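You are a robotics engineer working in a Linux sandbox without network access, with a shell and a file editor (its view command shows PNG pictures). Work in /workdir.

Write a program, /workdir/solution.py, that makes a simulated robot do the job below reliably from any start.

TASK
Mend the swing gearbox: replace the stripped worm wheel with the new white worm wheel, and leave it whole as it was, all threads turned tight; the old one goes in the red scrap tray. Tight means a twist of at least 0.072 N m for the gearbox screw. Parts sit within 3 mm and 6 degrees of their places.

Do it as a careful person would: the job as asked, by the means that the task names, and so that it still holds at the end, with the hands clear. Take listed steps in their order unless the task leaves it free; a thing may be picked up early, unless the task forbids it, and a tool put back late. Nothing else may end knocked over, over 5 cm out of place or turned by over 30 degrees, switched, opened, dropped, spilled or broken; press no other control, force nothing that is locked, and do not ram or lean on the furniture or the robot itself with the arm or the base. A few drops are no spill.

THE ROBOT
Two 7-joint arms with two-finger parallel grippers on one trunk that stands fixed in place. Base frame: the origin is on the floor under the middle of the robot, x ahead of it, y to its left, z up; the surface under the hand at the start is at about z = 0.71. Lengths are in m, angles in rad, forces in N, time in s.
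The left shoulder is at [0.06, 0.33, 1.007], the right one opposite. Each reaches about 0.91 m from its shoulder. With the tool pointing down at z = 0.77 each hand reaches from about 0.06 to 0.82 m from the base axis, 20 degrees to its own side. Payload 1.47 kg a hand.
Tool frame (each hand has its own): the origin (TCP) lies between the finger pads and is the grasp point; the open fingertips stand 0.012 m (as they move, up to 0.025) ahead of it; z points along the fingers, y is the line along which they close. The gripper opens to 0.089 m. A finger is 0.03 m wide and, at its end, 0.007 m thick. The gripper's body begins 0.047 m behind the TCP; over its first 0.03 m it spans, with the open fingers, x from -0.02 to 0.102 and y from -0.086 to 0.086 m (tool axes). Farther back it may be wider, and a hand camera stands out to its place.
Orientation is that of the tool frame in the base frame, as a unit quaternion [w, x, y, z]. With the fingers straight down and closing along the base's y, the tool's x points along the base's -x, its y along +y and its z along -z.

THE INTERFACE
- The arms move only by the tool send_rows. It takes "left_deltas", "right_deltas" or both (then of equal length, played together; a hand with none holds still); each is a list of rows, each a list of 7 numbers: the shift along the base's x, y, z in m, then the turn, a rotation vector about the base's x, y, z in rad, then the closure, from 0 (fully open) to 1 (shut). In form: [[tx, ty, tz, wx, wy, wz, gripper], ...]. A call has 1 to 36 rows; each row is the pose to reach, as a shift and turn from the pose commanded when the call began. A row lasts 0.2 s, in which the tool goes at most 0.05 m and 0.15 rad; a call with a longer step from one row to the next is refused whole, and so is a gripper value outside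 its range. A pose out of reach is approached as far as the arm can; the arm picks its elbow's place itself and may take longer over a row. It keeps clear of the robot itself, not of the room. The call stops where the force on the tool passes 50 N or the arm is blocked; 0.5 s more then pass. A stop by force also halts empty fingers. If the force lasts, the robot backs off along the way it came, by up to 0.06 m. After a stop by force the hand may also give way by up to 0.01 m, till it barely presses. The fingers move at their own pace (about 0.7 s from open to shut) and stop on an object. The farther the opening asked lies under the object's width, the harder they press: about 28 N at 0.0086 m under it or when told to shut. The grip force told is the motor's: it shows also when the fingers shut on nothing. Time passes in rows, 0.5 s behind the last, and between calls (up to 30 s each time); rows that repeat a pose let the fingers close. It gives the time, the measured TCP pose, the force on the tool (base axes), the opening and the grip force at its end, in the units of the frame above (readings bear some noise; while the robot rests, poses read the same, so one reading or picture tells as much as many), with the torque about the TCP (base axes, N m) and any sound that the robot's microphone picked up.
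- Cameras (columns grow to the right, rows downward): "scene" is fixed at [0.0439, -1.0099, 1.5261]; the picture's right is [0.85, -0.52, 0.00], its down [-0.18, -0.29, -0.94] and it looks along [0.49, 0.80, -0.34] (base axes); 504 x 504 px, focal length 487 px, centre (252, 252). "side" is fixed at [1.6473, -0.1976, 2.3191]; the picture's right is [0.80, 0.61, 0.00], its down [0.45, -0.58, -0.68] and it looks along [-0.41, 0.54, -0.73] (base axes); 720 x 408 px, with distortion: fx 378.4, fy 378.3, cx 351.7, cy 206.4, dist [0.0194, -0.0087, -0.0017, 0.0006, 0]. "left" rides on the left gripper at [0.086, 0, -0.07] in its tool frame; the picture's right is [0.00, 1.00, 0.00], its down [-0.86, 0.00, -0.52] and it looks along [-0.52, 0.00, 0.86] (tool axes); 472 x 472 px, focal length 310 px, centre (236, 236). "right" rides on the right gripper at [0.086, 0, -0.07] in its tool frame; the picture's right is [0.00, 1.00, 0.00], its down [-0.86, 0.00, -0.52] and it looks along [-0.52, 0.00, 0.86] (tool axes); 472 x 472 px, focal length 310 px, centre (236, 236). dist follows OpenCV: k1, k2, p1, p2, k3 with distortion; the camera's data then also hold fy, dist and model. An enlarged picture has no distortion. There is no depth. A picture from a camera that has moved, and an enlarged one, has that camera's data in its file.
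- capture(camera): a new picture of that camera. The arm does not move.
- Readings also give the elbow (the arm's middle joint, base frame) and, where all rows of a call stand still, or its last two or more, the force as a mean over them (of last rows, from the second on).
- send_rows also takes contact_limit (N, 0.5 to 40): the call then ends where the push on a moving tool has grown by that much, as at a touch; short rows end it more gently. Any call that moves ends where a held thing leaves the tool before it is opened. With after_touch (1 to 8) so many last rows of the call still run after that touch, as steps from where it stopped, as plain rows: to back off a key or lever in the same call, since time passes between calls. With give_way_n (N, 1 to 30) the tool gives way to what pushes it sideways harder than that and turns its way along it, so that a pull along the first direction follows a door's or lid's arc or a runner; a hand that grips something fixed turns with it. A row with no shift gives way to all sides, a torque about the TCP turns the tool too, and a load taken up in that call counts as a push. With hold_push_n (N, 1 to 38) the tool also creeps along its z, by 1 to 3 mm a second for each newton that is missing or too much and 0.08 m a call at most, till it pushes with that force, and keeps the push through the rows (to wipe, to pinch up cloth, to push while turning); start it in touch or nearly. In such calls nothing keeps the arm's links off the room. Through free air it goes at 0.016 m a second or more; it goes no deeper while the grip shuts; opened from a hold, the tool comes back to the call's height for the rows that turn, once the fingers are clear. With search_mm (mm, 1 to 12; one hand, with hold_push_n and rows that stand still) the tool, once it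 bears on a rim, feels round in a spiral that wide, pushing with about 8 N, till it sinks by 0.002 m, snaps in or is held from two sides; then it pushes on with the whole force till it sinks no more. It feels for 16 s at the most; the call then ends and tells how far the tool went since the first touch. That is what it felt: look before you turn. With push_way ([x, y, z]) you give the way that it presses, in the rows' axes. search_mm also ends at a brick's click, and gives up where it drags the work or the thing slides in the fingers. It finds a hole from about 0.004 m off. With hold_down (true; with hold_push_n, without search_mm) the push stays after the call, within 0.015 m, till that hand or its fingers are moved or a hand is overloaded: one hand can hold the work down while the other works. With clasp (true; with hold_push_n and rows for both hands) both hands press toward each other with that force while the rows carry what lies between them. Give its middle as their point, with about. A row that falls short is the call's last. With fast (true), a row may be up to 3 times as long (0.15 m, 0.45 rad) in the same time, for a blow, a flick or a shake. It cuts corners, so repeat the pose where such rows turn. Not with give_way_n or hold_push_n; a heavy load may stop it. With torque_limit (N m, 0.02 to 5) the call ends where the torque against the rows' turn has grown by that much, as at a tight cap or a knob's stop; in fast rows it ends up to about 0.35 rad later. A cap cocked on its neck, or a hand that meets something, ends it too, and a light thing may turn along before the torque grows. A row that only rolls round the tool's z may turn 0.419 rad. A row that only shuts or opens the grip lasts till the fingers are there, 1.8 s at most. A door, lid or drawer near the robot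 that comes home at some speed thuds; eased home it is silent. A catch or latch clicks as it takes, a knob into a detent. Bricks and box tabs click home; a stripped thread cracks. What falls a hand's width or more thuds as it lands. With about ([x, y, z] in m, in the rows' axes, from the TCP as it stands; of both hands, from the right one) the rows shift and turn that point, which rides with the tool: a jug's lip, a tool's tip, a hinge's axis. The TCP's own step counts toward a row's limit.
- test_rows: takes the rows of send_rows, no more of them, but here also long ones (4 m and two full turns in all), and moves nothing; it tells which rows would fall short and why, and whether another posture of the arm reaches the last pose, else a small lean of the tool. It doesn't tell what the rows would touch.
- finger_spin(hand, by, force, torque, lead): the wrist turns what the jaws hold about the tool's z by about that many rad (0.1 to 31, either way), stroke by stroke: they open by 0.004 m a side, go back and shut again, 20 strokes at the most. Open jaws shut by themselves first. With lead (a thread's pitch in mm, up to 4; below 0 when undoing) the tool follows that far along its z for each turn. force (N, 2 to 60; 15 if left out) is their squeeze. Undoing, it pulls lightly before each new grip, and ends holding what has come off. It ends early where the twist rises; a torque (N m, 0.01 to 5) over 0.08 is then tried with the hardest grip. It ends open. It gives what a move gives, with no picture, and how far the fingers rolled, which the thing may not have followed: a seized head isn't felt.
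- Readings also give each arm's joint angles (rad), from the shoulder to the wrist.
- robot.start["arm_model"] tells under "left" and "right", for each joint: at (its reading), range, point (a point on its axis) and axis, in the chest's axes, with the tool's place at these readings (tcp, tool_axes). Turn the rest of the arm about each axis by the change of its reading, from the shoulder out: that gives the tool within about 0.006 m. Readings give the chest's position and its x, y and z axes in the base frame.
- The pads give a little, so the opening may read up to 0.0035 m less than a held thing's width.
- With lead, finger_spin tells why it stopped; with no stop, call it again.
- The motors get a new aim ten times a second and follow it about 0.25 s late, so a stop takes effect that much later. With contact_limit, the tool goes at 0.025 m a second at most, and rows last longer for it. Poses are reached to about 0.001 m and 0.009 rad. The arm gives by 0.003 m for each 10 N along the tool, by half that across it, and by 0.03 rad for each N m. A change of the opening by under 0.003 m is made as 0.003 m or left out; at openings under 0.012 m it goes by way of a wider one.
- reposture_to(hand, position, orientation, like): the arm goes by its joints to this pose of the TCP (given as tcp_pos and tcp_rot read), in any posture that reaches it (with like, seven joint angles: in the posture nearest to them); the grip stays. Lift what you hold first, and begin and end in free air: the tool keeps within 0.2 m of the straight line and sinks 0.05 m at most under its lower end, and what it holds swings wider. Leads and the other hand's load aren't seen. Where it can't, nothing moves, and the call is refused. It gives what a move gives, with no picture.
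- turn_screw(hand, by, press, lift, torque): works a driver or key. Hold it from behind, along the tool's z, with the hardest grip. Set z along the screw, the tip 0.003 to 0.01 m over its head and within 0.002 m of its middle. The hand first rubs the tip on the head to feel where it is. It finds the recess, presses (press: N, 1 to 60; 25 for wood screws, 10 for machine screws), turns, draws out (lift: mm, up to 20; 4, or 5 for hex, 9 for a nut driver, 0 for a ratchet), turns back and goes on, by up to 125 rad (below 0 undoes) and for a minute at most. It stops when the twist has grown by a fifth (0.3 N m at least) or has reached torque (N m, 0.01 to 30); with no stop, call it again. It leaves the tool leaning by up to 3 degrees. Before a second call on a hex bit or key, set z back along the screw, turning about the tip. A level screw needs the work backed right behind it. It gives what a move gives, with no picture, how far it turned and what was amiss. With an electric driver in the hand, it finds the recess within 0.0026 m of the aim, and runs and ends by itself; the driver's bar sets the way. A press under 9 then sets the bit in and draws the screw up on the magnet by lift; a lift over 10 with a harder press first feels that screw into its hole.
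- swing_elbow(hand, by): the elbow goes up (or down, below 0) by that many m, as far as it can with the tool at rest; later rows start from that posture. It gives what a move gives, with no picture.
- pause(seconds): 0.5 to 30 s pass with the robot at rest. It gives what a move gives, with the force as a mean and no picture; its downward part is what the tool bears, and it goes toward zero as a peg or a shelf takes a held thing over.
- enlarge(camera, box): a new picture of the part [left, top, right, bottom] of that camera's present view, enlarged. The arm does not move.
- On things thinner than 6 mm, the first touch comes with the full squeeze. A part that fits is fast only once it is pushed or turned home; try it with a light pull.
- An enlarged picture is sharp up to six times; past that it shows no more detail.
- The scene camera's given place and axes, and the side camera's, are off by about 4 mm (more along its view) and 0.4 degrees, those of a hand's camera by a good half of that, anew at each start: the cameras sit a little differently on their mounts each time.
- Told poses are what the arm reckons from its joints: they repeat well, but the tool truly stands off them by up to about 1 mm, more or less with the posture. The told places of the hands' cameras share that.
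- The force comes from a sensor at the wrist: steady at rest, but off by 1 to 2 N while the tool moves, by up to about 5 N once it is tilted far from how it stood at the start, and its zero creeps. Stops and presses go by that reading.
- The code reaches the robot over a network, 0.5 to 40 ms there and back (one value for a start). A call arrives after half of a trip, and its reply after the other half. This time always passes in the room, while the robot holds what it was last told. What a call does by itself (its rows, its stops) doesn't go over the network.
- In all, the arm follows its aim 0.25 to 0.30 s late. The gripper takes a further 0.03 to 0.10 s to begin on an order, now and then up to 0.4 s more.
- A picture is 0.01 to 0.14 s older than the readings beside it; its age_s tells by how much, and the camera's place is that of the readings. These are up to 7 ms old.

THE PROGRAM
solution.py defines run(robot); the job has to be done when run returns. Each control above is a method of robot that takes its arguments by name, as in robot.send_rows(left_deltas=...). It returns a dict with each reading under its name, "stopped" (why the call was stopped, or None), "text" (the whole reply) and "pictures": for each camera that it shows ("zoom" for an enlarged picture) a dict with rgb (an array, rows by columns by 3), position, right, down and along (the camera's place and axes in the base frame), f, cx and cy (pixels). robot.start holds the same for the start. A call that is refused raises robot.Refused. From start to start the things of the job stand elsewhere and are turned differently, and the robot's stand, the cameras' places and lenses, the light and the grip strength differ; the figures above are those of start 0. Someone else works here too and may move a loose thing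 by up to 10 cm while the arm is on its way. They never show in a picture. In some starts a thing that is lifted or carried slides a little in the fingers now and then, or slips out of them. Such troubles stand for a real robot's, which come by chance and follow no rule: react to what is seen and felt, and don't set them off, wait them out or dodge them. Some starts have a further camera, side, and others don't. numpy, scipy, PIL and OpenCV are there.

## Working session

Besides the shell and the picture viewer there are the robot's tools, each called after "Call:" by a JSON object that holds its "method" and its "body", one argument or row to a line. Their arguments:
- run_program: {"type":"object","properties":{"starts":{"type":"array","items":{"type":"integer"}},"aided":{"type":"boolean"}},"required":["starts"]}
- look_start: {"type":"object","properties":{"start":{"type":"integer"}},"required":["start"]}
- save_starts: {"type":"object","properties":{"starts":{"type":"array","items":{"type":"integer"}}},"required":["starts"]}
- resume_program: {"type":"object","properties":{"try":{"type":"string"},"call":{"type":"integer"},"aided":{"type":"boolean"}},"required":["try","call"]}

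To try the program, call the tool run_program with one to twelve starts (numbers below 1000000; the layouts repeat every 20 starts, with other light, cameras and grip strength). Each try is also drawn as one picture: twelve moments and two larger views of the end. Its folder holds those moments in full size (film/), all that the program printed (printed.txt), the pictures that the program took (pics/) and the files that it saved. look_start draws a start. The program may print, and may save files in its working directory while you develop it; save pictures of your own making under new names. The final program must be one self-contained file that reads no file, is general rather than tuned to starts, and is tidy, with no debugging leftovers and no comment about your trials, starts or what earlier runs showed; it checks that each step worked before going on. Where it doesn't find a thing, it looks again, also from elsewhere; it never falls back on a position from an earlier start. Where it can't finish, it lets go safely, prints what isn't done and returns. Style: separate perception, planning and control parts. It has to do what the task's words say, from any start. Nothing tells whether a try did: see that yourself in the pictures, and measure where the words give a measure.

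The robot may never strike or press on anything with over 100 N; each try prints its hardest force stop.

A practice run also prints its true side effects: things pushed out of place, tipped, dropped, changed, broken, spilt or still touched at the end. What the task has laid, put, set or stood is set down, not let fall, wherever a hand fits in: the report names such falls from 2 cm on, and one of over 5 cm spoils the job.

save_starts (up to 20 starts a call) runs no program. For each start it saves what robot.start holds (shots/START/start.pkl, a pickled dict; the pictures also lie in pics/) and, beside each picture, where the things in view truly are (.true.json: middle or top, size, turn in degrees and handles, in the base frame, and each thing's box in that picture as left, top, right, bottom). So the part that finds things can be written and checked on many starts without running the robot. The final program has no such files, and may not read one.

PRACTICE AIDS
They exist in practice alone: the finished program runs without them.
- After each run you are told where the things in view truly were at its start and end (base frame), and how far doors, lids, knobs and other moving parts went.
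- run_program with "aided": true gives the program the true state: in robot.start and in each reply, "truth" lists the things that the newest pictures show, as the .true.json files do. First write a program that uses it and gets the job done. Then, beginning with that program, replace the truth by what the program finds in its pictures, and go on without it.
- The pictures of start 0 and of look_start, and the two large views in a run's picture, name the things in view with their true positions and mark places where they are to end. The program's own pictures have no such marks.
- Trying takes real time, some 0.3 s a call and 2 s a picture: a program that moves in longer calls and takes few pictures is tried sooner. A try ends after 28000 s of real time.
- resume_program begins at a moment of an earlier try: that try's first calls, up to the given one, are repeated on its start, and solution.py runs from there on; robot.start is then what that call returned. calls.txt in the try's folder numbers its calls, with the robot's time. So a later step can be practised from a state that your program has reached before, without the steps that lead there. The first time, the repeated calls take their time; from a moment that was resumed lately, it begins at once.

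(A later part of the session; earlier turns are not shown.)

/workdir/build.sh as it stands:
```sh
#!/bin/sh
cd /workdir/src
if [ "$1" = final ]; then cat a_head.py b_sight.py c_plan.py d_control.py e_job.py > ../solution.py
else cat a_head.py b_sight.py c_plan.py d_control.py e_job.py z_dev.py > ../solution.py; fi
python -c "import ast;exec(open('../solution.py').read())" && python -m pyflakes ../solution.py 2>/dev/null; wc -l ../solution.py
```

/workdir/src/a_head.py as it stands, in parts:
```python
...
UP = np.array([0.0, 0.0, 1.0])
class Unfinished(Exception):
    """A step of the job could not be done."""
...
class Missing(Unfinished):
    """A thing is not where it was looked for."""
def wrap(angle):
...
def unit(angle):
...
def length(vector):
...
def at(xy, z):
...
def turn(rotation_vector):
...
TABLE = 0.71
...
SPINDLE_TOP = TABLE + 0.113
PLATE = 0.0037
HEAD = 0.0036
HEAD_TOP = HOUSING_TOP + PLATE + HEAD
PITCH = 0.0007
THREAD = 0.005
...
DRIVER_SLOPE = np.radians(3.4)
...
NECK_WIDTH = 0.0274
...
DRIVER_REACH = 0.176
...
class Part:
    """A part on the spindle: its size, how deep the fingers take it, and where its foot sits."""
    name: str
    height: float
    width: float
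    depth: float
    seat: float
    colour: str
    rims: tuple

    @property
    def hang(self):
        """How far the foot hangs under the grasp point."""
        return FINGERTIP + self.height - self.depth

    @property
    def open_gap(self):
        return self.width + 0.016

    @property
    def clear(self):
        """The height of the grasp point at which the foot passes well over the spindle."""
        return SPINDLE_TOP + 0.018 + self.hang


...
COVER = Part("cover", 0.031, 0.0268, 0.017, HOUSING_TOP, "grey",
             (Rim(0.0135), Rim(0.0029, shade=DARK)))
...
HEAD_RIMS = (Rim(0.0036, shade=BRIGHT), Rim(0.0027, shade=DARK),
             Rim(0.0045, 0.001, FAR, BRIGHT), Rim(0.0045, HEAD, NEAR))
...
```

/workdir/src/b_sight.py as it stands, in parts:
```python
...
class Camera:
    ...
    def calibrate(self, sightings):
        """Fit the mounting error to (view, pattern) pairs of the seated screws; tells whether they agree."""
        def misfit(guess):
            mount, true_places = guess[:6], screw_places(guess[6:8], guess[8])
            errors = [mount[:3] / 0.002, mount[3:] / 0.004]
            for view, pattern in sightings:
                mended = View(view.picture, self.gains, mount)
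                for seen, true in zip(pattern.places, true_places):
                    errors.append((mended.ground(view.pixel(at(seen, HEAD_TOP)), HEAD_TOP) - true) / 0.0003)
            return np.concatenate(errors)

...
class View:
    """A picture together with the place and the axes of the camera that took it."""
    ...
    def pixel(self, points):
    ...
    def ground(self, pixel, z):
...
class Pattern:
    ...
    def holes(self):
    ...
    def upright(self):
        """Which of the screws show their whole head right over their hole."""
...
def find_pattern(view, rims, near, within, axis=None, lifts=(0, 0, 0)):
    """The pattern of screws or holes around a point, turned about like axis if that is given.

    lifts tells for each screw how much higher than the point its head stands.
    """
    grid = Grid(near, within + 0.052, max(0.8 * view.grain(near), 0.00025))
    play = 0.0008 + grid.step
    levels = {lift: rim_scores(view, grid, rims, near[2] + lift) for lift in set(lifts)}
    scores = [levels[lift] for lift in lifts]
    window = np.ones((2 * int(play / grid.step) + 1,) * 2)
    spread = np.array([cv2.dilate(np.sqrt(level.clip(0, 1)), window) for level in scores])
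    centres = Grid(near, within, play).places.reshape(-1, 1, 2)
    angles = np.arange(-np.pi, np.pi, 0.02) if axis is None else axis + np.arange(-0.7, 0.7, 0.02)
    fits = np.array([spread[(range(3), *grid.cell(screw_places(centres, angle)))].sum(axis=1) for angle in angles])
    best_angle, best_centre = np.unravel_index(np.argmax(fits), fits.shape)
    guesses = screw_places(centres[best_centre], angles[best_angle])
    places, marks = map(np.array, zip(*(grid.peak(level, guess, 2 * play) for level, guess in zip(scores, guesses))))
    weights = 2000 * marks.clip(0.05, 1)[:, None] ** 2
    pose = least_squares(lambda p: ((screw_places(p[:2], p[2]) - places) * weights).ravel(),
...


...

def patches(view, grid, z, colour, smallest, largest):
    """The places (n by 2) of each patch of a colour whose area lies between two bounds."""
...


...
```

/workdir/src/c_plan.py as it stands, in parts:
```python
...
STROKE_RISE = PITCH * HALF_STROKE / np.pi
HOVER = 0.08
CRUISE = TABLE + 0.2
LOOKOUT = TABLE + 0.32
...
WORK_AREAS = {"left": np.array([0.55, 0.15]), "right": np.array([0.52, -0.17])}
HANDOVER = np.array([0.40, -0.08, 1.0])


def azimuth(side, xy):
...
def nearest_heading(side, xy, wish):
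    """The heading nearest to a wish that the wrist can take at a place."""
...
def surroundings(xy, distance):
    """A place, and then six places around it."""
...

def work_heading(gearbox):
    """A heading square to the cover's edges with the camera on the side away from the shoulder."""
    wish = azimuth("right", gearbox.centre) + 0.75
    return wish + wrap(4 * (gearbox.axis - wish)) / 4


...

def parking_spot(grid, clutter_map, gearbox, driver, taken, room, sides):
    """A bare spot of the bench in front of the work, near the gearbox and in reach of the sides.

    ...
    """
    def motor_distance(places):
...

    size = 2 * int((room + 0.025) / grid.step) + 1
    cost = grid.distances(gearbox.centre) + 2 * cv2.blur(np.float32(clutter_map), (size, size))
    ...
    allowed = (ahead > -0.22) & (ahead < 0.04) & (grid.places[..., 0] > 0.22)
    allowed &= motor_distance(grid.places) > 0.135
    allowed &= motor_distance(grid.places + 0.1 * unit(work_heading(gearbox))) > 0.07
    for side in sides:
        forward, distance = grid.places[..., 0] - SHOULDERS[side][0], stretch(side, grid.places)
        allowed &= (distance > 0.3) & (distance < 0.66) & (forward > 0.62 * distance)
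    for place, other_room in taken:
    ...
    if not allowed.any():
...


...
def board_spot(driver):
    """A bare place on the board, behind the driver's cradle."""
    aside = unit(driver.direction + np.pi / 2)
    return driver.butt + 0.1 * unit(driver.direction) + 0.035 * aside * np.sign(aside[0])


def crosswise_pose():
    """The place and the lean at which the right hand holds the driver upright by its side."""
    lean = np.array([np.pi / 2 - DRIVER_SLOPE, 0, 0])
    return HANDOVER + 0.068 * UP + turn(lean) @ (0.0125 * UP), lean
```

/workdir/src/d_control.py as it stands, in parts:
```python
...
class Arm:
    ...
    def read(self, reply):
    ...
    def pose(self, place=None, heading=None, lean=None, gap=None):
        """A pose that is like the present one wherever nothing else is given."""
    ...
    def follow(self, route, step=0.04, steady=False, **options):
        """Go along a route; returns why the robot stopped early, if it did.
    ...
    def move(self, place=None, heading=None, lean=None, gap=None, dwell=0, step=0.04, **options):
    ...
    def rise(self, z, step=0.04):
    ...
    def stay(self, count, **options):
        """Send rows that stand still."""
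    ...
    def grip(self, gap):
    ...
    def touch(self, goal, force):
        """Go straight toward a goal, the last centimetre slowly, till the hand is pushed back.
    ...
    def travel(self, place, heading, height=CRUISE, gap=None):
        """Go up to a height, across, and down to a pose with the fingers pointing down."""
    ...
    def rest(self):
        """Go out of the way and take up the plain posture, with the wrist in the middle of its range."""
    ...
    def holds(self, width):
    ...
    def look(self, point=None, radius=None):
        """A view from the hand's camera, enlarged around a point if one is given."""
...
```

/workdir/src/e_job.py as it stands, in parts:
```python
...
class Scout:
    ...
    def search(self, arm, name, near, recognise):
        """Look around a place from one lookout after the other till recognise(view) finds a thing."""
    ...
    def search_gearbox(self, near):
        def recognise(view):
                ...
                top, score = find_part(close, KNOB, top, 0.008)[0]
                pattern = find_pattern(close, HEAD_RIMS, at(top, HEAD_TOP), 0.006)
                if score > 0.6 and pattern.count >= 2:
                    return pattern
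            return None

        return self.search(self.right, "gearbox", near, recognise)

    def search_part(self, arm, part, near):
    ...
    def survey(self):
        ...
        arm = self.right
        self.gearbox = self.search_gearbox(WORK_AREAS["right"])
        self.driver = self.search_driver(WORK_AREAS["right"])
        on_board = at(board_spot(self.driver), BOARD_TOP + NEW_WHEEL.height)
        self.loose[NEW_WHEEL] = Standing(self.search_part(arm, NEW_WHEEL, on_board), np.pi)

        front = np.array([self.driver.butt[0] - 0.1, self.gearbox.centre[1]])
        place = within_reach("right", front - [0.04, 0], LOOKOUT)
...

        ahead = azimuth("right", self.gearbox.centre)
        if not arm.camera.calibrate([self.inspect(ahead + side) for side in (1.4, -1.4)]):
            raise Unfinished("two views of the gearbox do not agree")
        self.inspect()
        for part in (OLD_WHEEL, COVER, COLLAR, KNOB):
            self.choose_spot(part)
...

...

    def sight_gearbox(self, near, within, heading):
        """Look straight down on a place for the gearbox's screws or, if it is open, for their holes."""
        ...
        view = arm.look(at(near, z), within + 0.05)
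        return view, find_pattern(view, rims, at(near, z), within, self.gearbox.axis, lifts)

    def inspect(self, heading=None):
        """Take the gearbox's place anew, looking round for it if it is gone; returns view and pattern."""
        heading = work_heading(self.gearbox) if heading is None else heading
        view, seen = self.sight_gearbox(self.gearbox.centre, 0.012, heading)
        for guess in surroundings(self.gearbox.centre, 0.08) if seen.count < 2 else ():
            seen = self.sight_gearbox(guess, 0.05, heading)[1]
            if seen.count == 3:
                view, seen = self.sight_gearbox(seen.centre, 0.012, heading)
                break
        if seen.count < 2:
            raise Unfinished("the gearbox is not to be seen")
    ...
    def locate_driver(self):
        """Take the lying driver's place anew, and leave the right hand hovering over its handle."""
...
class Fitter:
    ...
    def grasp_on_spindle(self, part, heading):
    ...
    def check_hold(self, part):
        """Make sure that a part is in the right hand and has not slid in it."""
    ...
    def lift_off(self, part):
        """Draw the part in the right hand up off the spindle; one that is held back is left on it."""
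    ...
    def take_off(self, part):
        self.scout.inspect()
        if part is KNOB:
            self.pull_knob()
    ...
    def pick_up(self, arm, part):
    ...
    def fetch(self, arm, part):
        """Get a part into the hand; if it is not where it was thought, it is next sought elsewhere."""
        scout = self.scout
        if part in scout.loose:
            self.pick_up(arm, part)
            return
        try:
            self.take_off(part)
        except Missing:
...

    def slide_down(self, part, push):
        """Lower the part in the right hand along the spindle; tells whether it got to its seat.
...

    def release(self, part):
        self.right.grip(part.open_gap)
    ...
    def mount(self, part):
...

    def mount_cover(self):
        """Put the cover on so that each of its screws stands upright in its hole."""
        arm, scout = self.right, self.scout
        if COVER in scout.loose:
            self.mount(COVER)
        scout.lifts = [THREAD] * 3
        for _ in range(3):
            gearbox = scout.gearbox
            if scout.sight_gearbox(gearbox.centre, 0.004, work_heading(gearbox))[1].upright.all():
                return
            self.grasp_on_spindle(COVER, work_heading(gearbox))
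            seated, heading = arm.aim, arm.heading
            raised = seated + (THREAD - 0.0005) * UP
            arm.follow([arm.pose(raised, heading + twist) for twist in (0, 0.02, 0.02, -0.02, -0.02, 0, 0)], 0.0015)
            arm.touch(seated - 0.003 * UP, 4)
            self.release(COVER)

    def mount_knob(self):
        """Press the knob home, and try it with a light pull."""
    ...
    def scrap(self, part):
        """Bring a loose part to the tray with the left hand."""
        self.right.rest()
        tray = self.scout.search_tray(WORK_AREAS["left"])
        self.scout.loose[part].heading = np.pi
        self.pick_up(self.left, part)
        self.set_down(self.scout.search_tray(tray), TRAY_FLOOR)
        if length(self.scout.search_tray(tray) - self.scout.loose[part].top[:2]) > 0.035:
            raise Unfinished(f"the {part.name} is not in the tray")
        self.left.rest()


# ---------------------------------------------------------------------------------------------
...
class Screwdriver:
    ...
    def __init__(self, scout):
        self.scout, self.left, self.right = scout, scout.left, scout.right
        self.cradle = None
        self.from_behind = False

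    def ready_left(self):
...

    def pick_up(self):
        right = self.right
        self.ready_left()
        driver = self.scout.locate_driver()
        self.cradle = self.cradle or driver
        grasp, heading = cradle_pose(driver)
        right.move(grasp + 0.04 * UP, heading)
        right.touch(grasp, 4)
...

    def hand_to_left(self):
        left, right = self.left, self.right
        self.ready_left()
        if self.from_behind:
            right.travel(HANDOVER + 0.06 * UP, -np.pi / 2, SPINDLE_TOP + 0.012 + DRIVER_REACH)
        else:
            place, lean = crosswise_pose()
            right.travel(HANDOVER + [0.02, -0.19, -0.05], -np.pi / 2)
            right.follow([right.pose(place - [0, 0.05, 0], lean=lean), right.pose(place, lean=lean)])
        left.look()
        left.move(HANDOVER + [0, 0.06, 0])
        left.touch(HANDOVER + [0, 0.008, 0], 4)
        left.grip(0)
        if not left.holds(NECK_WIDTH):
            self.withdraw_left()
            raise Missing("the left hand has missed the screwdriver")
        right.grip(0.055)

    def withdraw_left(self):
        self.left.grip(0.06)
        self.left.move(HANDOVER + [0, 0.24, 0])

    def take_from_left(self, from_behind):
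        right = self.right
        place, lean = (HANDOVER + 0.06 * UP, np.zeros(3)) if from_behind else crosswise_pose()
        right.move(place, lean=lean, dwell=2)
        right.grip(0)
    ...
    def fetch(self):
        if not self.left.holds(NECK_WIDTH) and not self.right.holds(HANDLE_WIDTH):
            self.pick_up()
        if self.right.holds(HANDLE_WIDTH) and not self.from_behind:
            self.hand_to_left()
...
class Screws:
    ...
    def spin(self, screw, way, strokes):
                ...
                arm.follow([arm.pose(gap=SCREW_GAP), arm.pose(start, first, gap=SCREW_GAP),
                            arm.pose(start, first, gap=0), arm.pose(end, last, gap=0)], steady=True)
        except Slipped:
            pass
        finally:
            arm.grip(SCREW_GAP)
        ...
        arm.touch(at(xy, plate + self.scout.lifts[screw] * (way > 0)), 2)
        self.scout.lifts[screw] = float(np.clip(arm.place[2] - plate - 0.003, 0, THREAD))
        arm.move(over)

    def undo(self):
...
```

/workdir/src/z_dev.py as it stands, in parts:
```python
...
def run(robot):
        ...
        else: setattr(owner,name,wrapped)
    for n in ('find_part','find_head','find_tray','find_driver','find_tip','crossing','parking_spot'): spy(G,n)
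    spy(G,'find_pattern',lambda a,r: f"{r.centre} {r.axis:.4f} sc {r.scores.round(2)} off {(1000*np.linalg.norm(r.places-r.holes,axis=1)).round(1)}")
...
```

```bash
cd /workdir && cp -r src tmp/src_023 && python - <<'E'
import re
def sub(f,a,b,n=1):
    s=open(f).read(); assert s.count(a)>=1,(f,a); assert n==0 or s.count(a)==n,(f,a,s.count(a)); open(f,'w').write(s.replace(a,b))
A,B,C,D,J='src/a_head.py','src/b_sight.py','src/c_plan.py','src/d_control.py','src/e_job.py'
sub(A,'PLATE = 0.0037\n','PLATE = 0.0037\nPLATE_EDGE = 0.038\n')
sub(B,'''            errors = [mount[:3] / 0.002, mount[3:] / 0.004]
            for view, pattern in sightings:
                mended = View(view.picture, self.gains, mount)
                for seen, true in zip(pattern.places, true_places):
                    errors.append((mended.ground(view.pixel(at(seen, HEAD_TOP)), HEAD_TOP) - true) / 0.0003)
''','''            errors = [mount[:3] / [0.002, 0.002, 0.0045], mount[3:] / 0.004]
            for view, pattern in sightings:
                mended = View(view.picture, self.gains, mount)
                for seen, true in zip(pattern.places[pattern.visible], true_places[pattern.visible]):
                    errors.append((mended.ground(view.pixel(at(seen, HEAD_TOP)), HEAD_TOP) - true) / 0.0003)
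''')
sub(B,'''    @property
    def count(self):
        return int(np.sum(self.scores > 0.6))
''','''    @property
    def visible(self):
        return self.scores > 0.6

    @property
    def count(self):
        return int(np.sum(self.visible))
''')
sub(B,'''    angles = np.arange(-np.pi, np.pi, 0.02) if axis is None else axis + np.arange(-0.7, 0.7, 0.02)
''','''    swing = min(0.7, within / 0.04)
    angles = np.arange(-np.pi, np.pi, 0.02) if axis is None else axis + np.arange(-swing, swing, 0.02)
''')
sub(B,'''def patches(view''','''def find_edge(view, centre, distance, facing):
    """The direction in which a level straight edge, a distance from a centre, truly faces, or None."""
    along, across = np.meshgrid(np.arange(-0.02, 0.02, 0.0005), np.arange(-0.003, 0.003, 0.0001))
    middle = centre + at(distance * unit(facing), 0)
    angles, steps = facing + np.arange(-0.15, 0.15, 0.002), []
    for angle in angles:
        band = middle + across[..., None] * at(unit(angle), 0) + along[..., None] * at(unit(angle + np.pi / 2), 0)
        profile = cv2.remap(view.image, np.float32(view.pixel(band)), None, cv2.INTER_LINEAR).mean(axis=(1, 2))
        steps.append(np.sum(np.diff(profile) ** 2))
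    return angles[np.argmax(steps)] if max(steps) > 2 * np.median(steps) else None


def patches(view''')
sub(C,'HANDOVER = np.array([0.40, -0.08, 1.0])\n','')
sub(C,'''def work_heading(gearbox):
    """A heading square to the cover's edges with the camera on the side away from the shoulder."""
    wish = azimuth("right", gearbox.centre) + 0.75
    return wish + wrap(4 * (gearbox.axis - wish)) / 4
''','''def square_heading(gearbox, wish):
    """The heading nearest to a wish that is square to the cover's edges."""
    return wish + wrap(4 * (gearbox.axis - wish)) / 4


def work_heading(gearbox):
    """A square heading with the camera on the side away from the shoulder."""
    return square_heading(gearbox, azimuth("right", gearbox.centre) + 0.75)
''')
sub(C,'''    size = 2 * int((room''','''    def board_distance(places):
        offset = (places - driver.butt) @ board_axes(driver).T - [0.105, 0.048]
        return np.linalg.norm((np.abs(offset) - [0.115, 0.08]).clip(0), axis=-1)

    size = 2 * int((room''')
sub(C,'''    allowed &= motor_distance(grid.places) > 0.135
''','''    allowed &= (motor_distance(grid.places) > 0.135) & (board_distance(grid.places) > room + 0.015)
''')
sub(C,'forward > 0.62 * distance','forward > 0.45 * distance')
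sub(C,'''def parking_spot(''','''def board_axes(driver):
    """The directions along the driver as it lies on its board, and across to the board's back."""
    aside = unit(driver.direction + np.pi / 2)
    return np.array([unit(driver.direction), aside * np.sign(aside[0])])


def parking_spot(''')
sub(C,'''    aside = unit(driver.direction + np.pi / 2)
    return driver.butt + 0.1 * unit(driver.direction) + 0.035 * aside * np.sign(aside[0])


def crosswise_pose():
    """The place and the lean at which the right hand holds the driver upright by its side."""
    lean = np.array([np.pi / 2 - DRIVER_SLOPE, 0, 0])
    return HANDOVER + 0.068 * UP + turn(lean) @ (0.0125 * UP), lean
''','''    return driver.butt + [0.1, 0.035] @ board_axes(driver)


def handover_place(driver):
    """Where the driver's neck is while it passes from hand to hand: well within the bench's edges."""
    return at(driver.butt + [-0.02, 0.08], TABLE + 0.29)


def crosswise_pose(neck):
    """The place and the lean at which the right hand holds the driver upright by its side."""
    lean = np.array([np.pi / 2 - DRIVER_SLOPE, 0, 0])
    return neck + 0.068 * UP + turn(lean) @ (0.0125 * UP), lean
''')
# ---- scout
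sub(J,'''                pattern = find_pattern(close, HEAD_RIMS, at(top, HEAD_TOP), 0.006)
                if score > 0.6 and pattern.count >= 2:
                    return pattern
            return None

        return self.search(self.right, "gearbox", near, recognise)
''','''                if score > 0.6 and find_pattern(close, HEAD_RIMS, at(top, HEAD_TOP), 0.006).count >= 2:
                    return top[:2]
            return None

        centre = self.search(self.right, "gearbox", near, recognise)
        for side in (1.2, 0.5, -0.5, -1.2):
            seen = self.sight_gearbox(centre, None, 0.012, azimuth("right", centre) + side)[1]
            if seen.count == 3:
                return seen
        raise Missing("the gearbox's three screws are not to be seen")
''')
sub(J,'''        self.gearbox = self.search_gearbox(WORK_AREAS["right"])
        self.driver =''','''        self.gearbox = self.search_gearbox(WORK_AREAS["right"])
        heading = square_heading(self.gearbox, azimuth("right", self.gearbox.centre) + np.pi / 2)
        if not arm.camera.calibrate([self.inspect(heading), self.inspect(heading - np.pi)]):
            raise Unfinished("two views of the gearbox do not agree")

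        self.driver =''')
sub(J,'''        ahead = azimuth("right", self.gearbox.centre)
        if not arm.camera.calibrate([self.inspect(ahead + side) for side in (1.4, -1.4)]):
            raise Unfinished("two views of the gearbox do not agree")
        self.inspect()
''','''        self.inspect()
''')
sub(J,'def sight_gearbox(self, near, within, heading):','def sight_gearbox(self, near, axis, within, heading):')
sub(J,'at(near, z), within, self.gearbox.axis, lifts)','at(near, z), within, axis, lifts)')
sub(J,'''        heading = work_heading(self.gearbox) if heading is None else heading
        view, seen = self.sight_gearbox(self.gearbox.centre, 0.012, heading)
        for guess in surroundings(self.gearbox.centre, 0.08) if seen.count < 2 else ():
            seen = self.sight_gearbox(guess, 0.05, heading)[1]
            if seen.count == 3:
                view, seen = self.sight_gearbox(seen.centre, 0.012, heading)
                break
''','''        known = self.gearbox
        heading = work_heading(known) if heading is None else heading
        view, seen = self.sight_gearbox(known.centre, known.axis, 0.012, heading)
        for guess in surroundings(known.centre, 0.08) if seen.count < 2 else ():
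            seen = self.sight_gearbox(guess, known.axis, 0.05, heading)[1]
            if seen.count == 3:
                view, seen = self.sight_gearbox(seen.centre, seen.axis, 0.012, heading)
                break
''')
# ---- fitter
sub(J,'''        scout = self.scout
        if part in scout.loose:
            self.pick_up(arm, part)
''','''        scout = self.scout
        if self.carried == (arm, part):
            return
        if part in scout.loose:
            self.pick_up(arm, part)
''')
s=open(J).read()
a=s.index('    def slide_down('); b=s.index('    def release(')
s=s[:a]+'''    def slide_down(self, part, push, short=0.0):
        """Lower the part in the right hand to its seat, or short of that; tells whether it got there.

        The hand gives way to the side where the part rubs, and feels round where it is blocked.
        """
        arm, goal = self.right, part.seat + part.hang + short
        centre = arm.aim[:2]
        for _ in range(8):
            before = arm.place[2]
            arm.touch(at(arm.aim, goal if short else goal - 0.004), 6)
            if arm.place[2] < goal + 0.002:
                return arm.place[2] > goal - 0.003
            if arm.place[2] > max(before - 0.0005, goal + 0.005):
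                arm.stay(11, hold_push_n=push, search_mm=3)
            else:
                arm.move(arm.aim + at(0.0002 * arm.force, 0), steady=True)
            if length(arm.aim[:2] - centre) > 0.004:
                break
        return False

    def square_cover(self):
        """Turn the cover, held just over the housing, till its edge is in line with the screw holes."""
        arm = self.right
        facing = square_heading(self.scout.gearbox, arm.heading)
        for _ in range(3):
            foot = arm.place - COVER.hang * UP
            seen = find_edge(arm.look(foot + at(PLATE_EDGE * unit(facing), 0), 0.03), foot, PLATE_EDGE, facing)
            if seen is None or abs(facing - seen) < 0.004:
                return
            arm.move(heading=arm.heading + facing - seen, dwell=2, steady=True)

    def seat(self, part, push=10):
        """Lower the part that the right hand holds on the spindle to its seat, or else take it off."""
        if part is COVER and self.slide_down(part, push, short=SCREWS_FREE):
            self.square_cover()
        if not self.slide_down(part, push):
            self.lift_off(part)
            raise Unfinished(f"the {part.name} does not go down to its seat")

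    def put_on(self, part, push=10):
        """Bring the carried part to its seat on the spindle; the hand still holds it afterwards."""
        arm, scout = self.right, self.scout
        gearbox = scout.inspect()[1]
        heading = nearest_heading("right", gearbox.centre, gearbox.axis + self.fits[part]) if part in self.fits else None
        arm.move(at(gearbox.centre, part.clear), heading)
        self.check_hold(part)
        arm.move(at(gearbox.centre, SPINDLE_TOP + 0.004 + part.hang))
        del scout.loose[part]
        self.carried = None
        arm.touch(arm.aim - 0.01 * UP, 6)
        self.seat(part, push)

'''+s[b:]
a=s.index('    def mount_cover('); b=s.index('    def mount_knob(')
s=s[:a]+'''    def mount_cover(self):
        """Put the cover on so that each of its screws stands upright in its hole."""
        arm, scout = self.right, self.scout
        scout.lifts = [THREAD] * 3
        if COVER in scout.loose:
            self.mount(COVER)
        for _ in range(3):
            gearbox = scout.gearbox
            if scout.sight_gearbox(gearbox.centre, gearbox.axis, 0.003, work_heading(gearbox))[1].upright.all():
                return
            self.grasp_on_spindle(COVER, work_heading(gearbox))
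            arm.rise(arm.aim[2] + SCREWS_FREE, step=0.002)
            self.seat(COVER)
            self.release(COVER)
        raise Unfinished("the cover's screws do not stand upright in their holes")

'''+s[b:]
open(J,'w').write(s)
sub(C,'HOVER = 0.08\n','SCREWS_FREE = 0.012\nHOVER = 0.08\n')
sub(J,'''        self.scout.loose[part].heading = np.pi
        self.pick_up(self.left, part)
''','''        self.scout.loose[part].heading = np.pi
        self.fetch(self.left, part)
''')
# ---- driver
sub(J,'HANDOVER','self.neck',0)
sub(J,'crosswise_pose()','crosswise_pose(self.neck)',0)
sub(J,'''        self.cradle = None
''','''        self.cradle = self.neck = None
''')
sub(J,'''        self.ready_left()
        driver = self.scout.locate_driver()
        self.cradle = self.cradle or driver
''','''        driver = self.scout.locate_driver()
        self.cradle = self.cradle or driver
        self.neck = handover_place(self.cradle)
''')
# ---- screws
sub(J,'''                            arm.pose(start, first, gap=0), arm.pose(end, last, gap=0)], steady=True)
''','''                            arm.pose(start, first, gap=0), arm.pose(end, last, gap=0)], steady=True)
                if arm.opening < 0.004:
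                    break
''')
sub(J,'''        self.scout.lifts[screw] = float(np.clip(arm.place[2] - plate - 0.003, 0, THREAD))
        arm.move(over)
''','''        self.scout.lifts[screw] = float(np.clip(arm.place[2] - plate - 0.003, 0, THREAD))
        arm.rest()
''')
sub(J,'''        self.right.rest()
        self.scout.inspect()
        self.driver.fetch()''','''        self.scout.inspect()
        self.driver.fetch()''')
sub('src/z_dev.py',"'crossing',","'crossing','find_edge',")
E
./build.sh; grep -n "ready_left" src/e_job.py
```

```text
1661 ../solution.py
445:    def ready_left(self):
467:        self.ready_left()
```

```bash
cd /workdir && python - <<'E'
J='src/e_job.py'
s=open(J).read()
a=s.index('    def ready_left('); b=s.index('    def pick_up(self):')
s=s[:a]+s[b:]
a=s.index('    def hand_to_left('); b=s.index('    def take_from_left(')
s=s[:a]+'''    def hand_to_left(self):
        left, right = self.left, self.right
        if self.from_behind:
            right.travel(self.neck + 0.06 * UP, -np.pi / 2, SPINDLE_TOP + 0.012 + DRIVER_REACH)
        else:
            place, lean = crosswise_pose(self.neck)
            right.travel(self.neck + [0.02, -0.19, -0.05], -np.pi / 2)
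            right.follow([right.pose(place - [0, 0.05, 0], lean=lean), right.pose(place, lean=lean)])
        left.travel(self.neck + [0, 0.26, 0.02], np.pi / 2, gap=0.06)
        left.move(self.neck + [0, 0.16, 0], lean=[-np.pi / 2, 0, 0])
        left.look()
        left.move(self.neck + [0, 0.06, 0])
        left.touch(self.neck + [0, 0.008, 0], 4)
        left.grip(0)
        if not left.holds(NECK_WIDTH):
            self.withdraw_left()
            raise Missing("the left hand has missed the screwdriver")
        right.grip(0.055)

    def withdraw_left(self):
        self.left.grip(0.06)
        self.left.move(self.neck + [0, 0.16, 0])
        self.left.look()
        self.left.rest()

'''+s[b:]
s=s.replace('''        self.withdraw_left()
        self.left.look()
''','''        self.withdraw_left()
''').replace('''                self.left.rest()
                return
            self.pick_up()''','''                return
            self.pick_up()''')
open(J,'w').write(s)
E
./build.sh
```

```text
1657 ../solution.py
```

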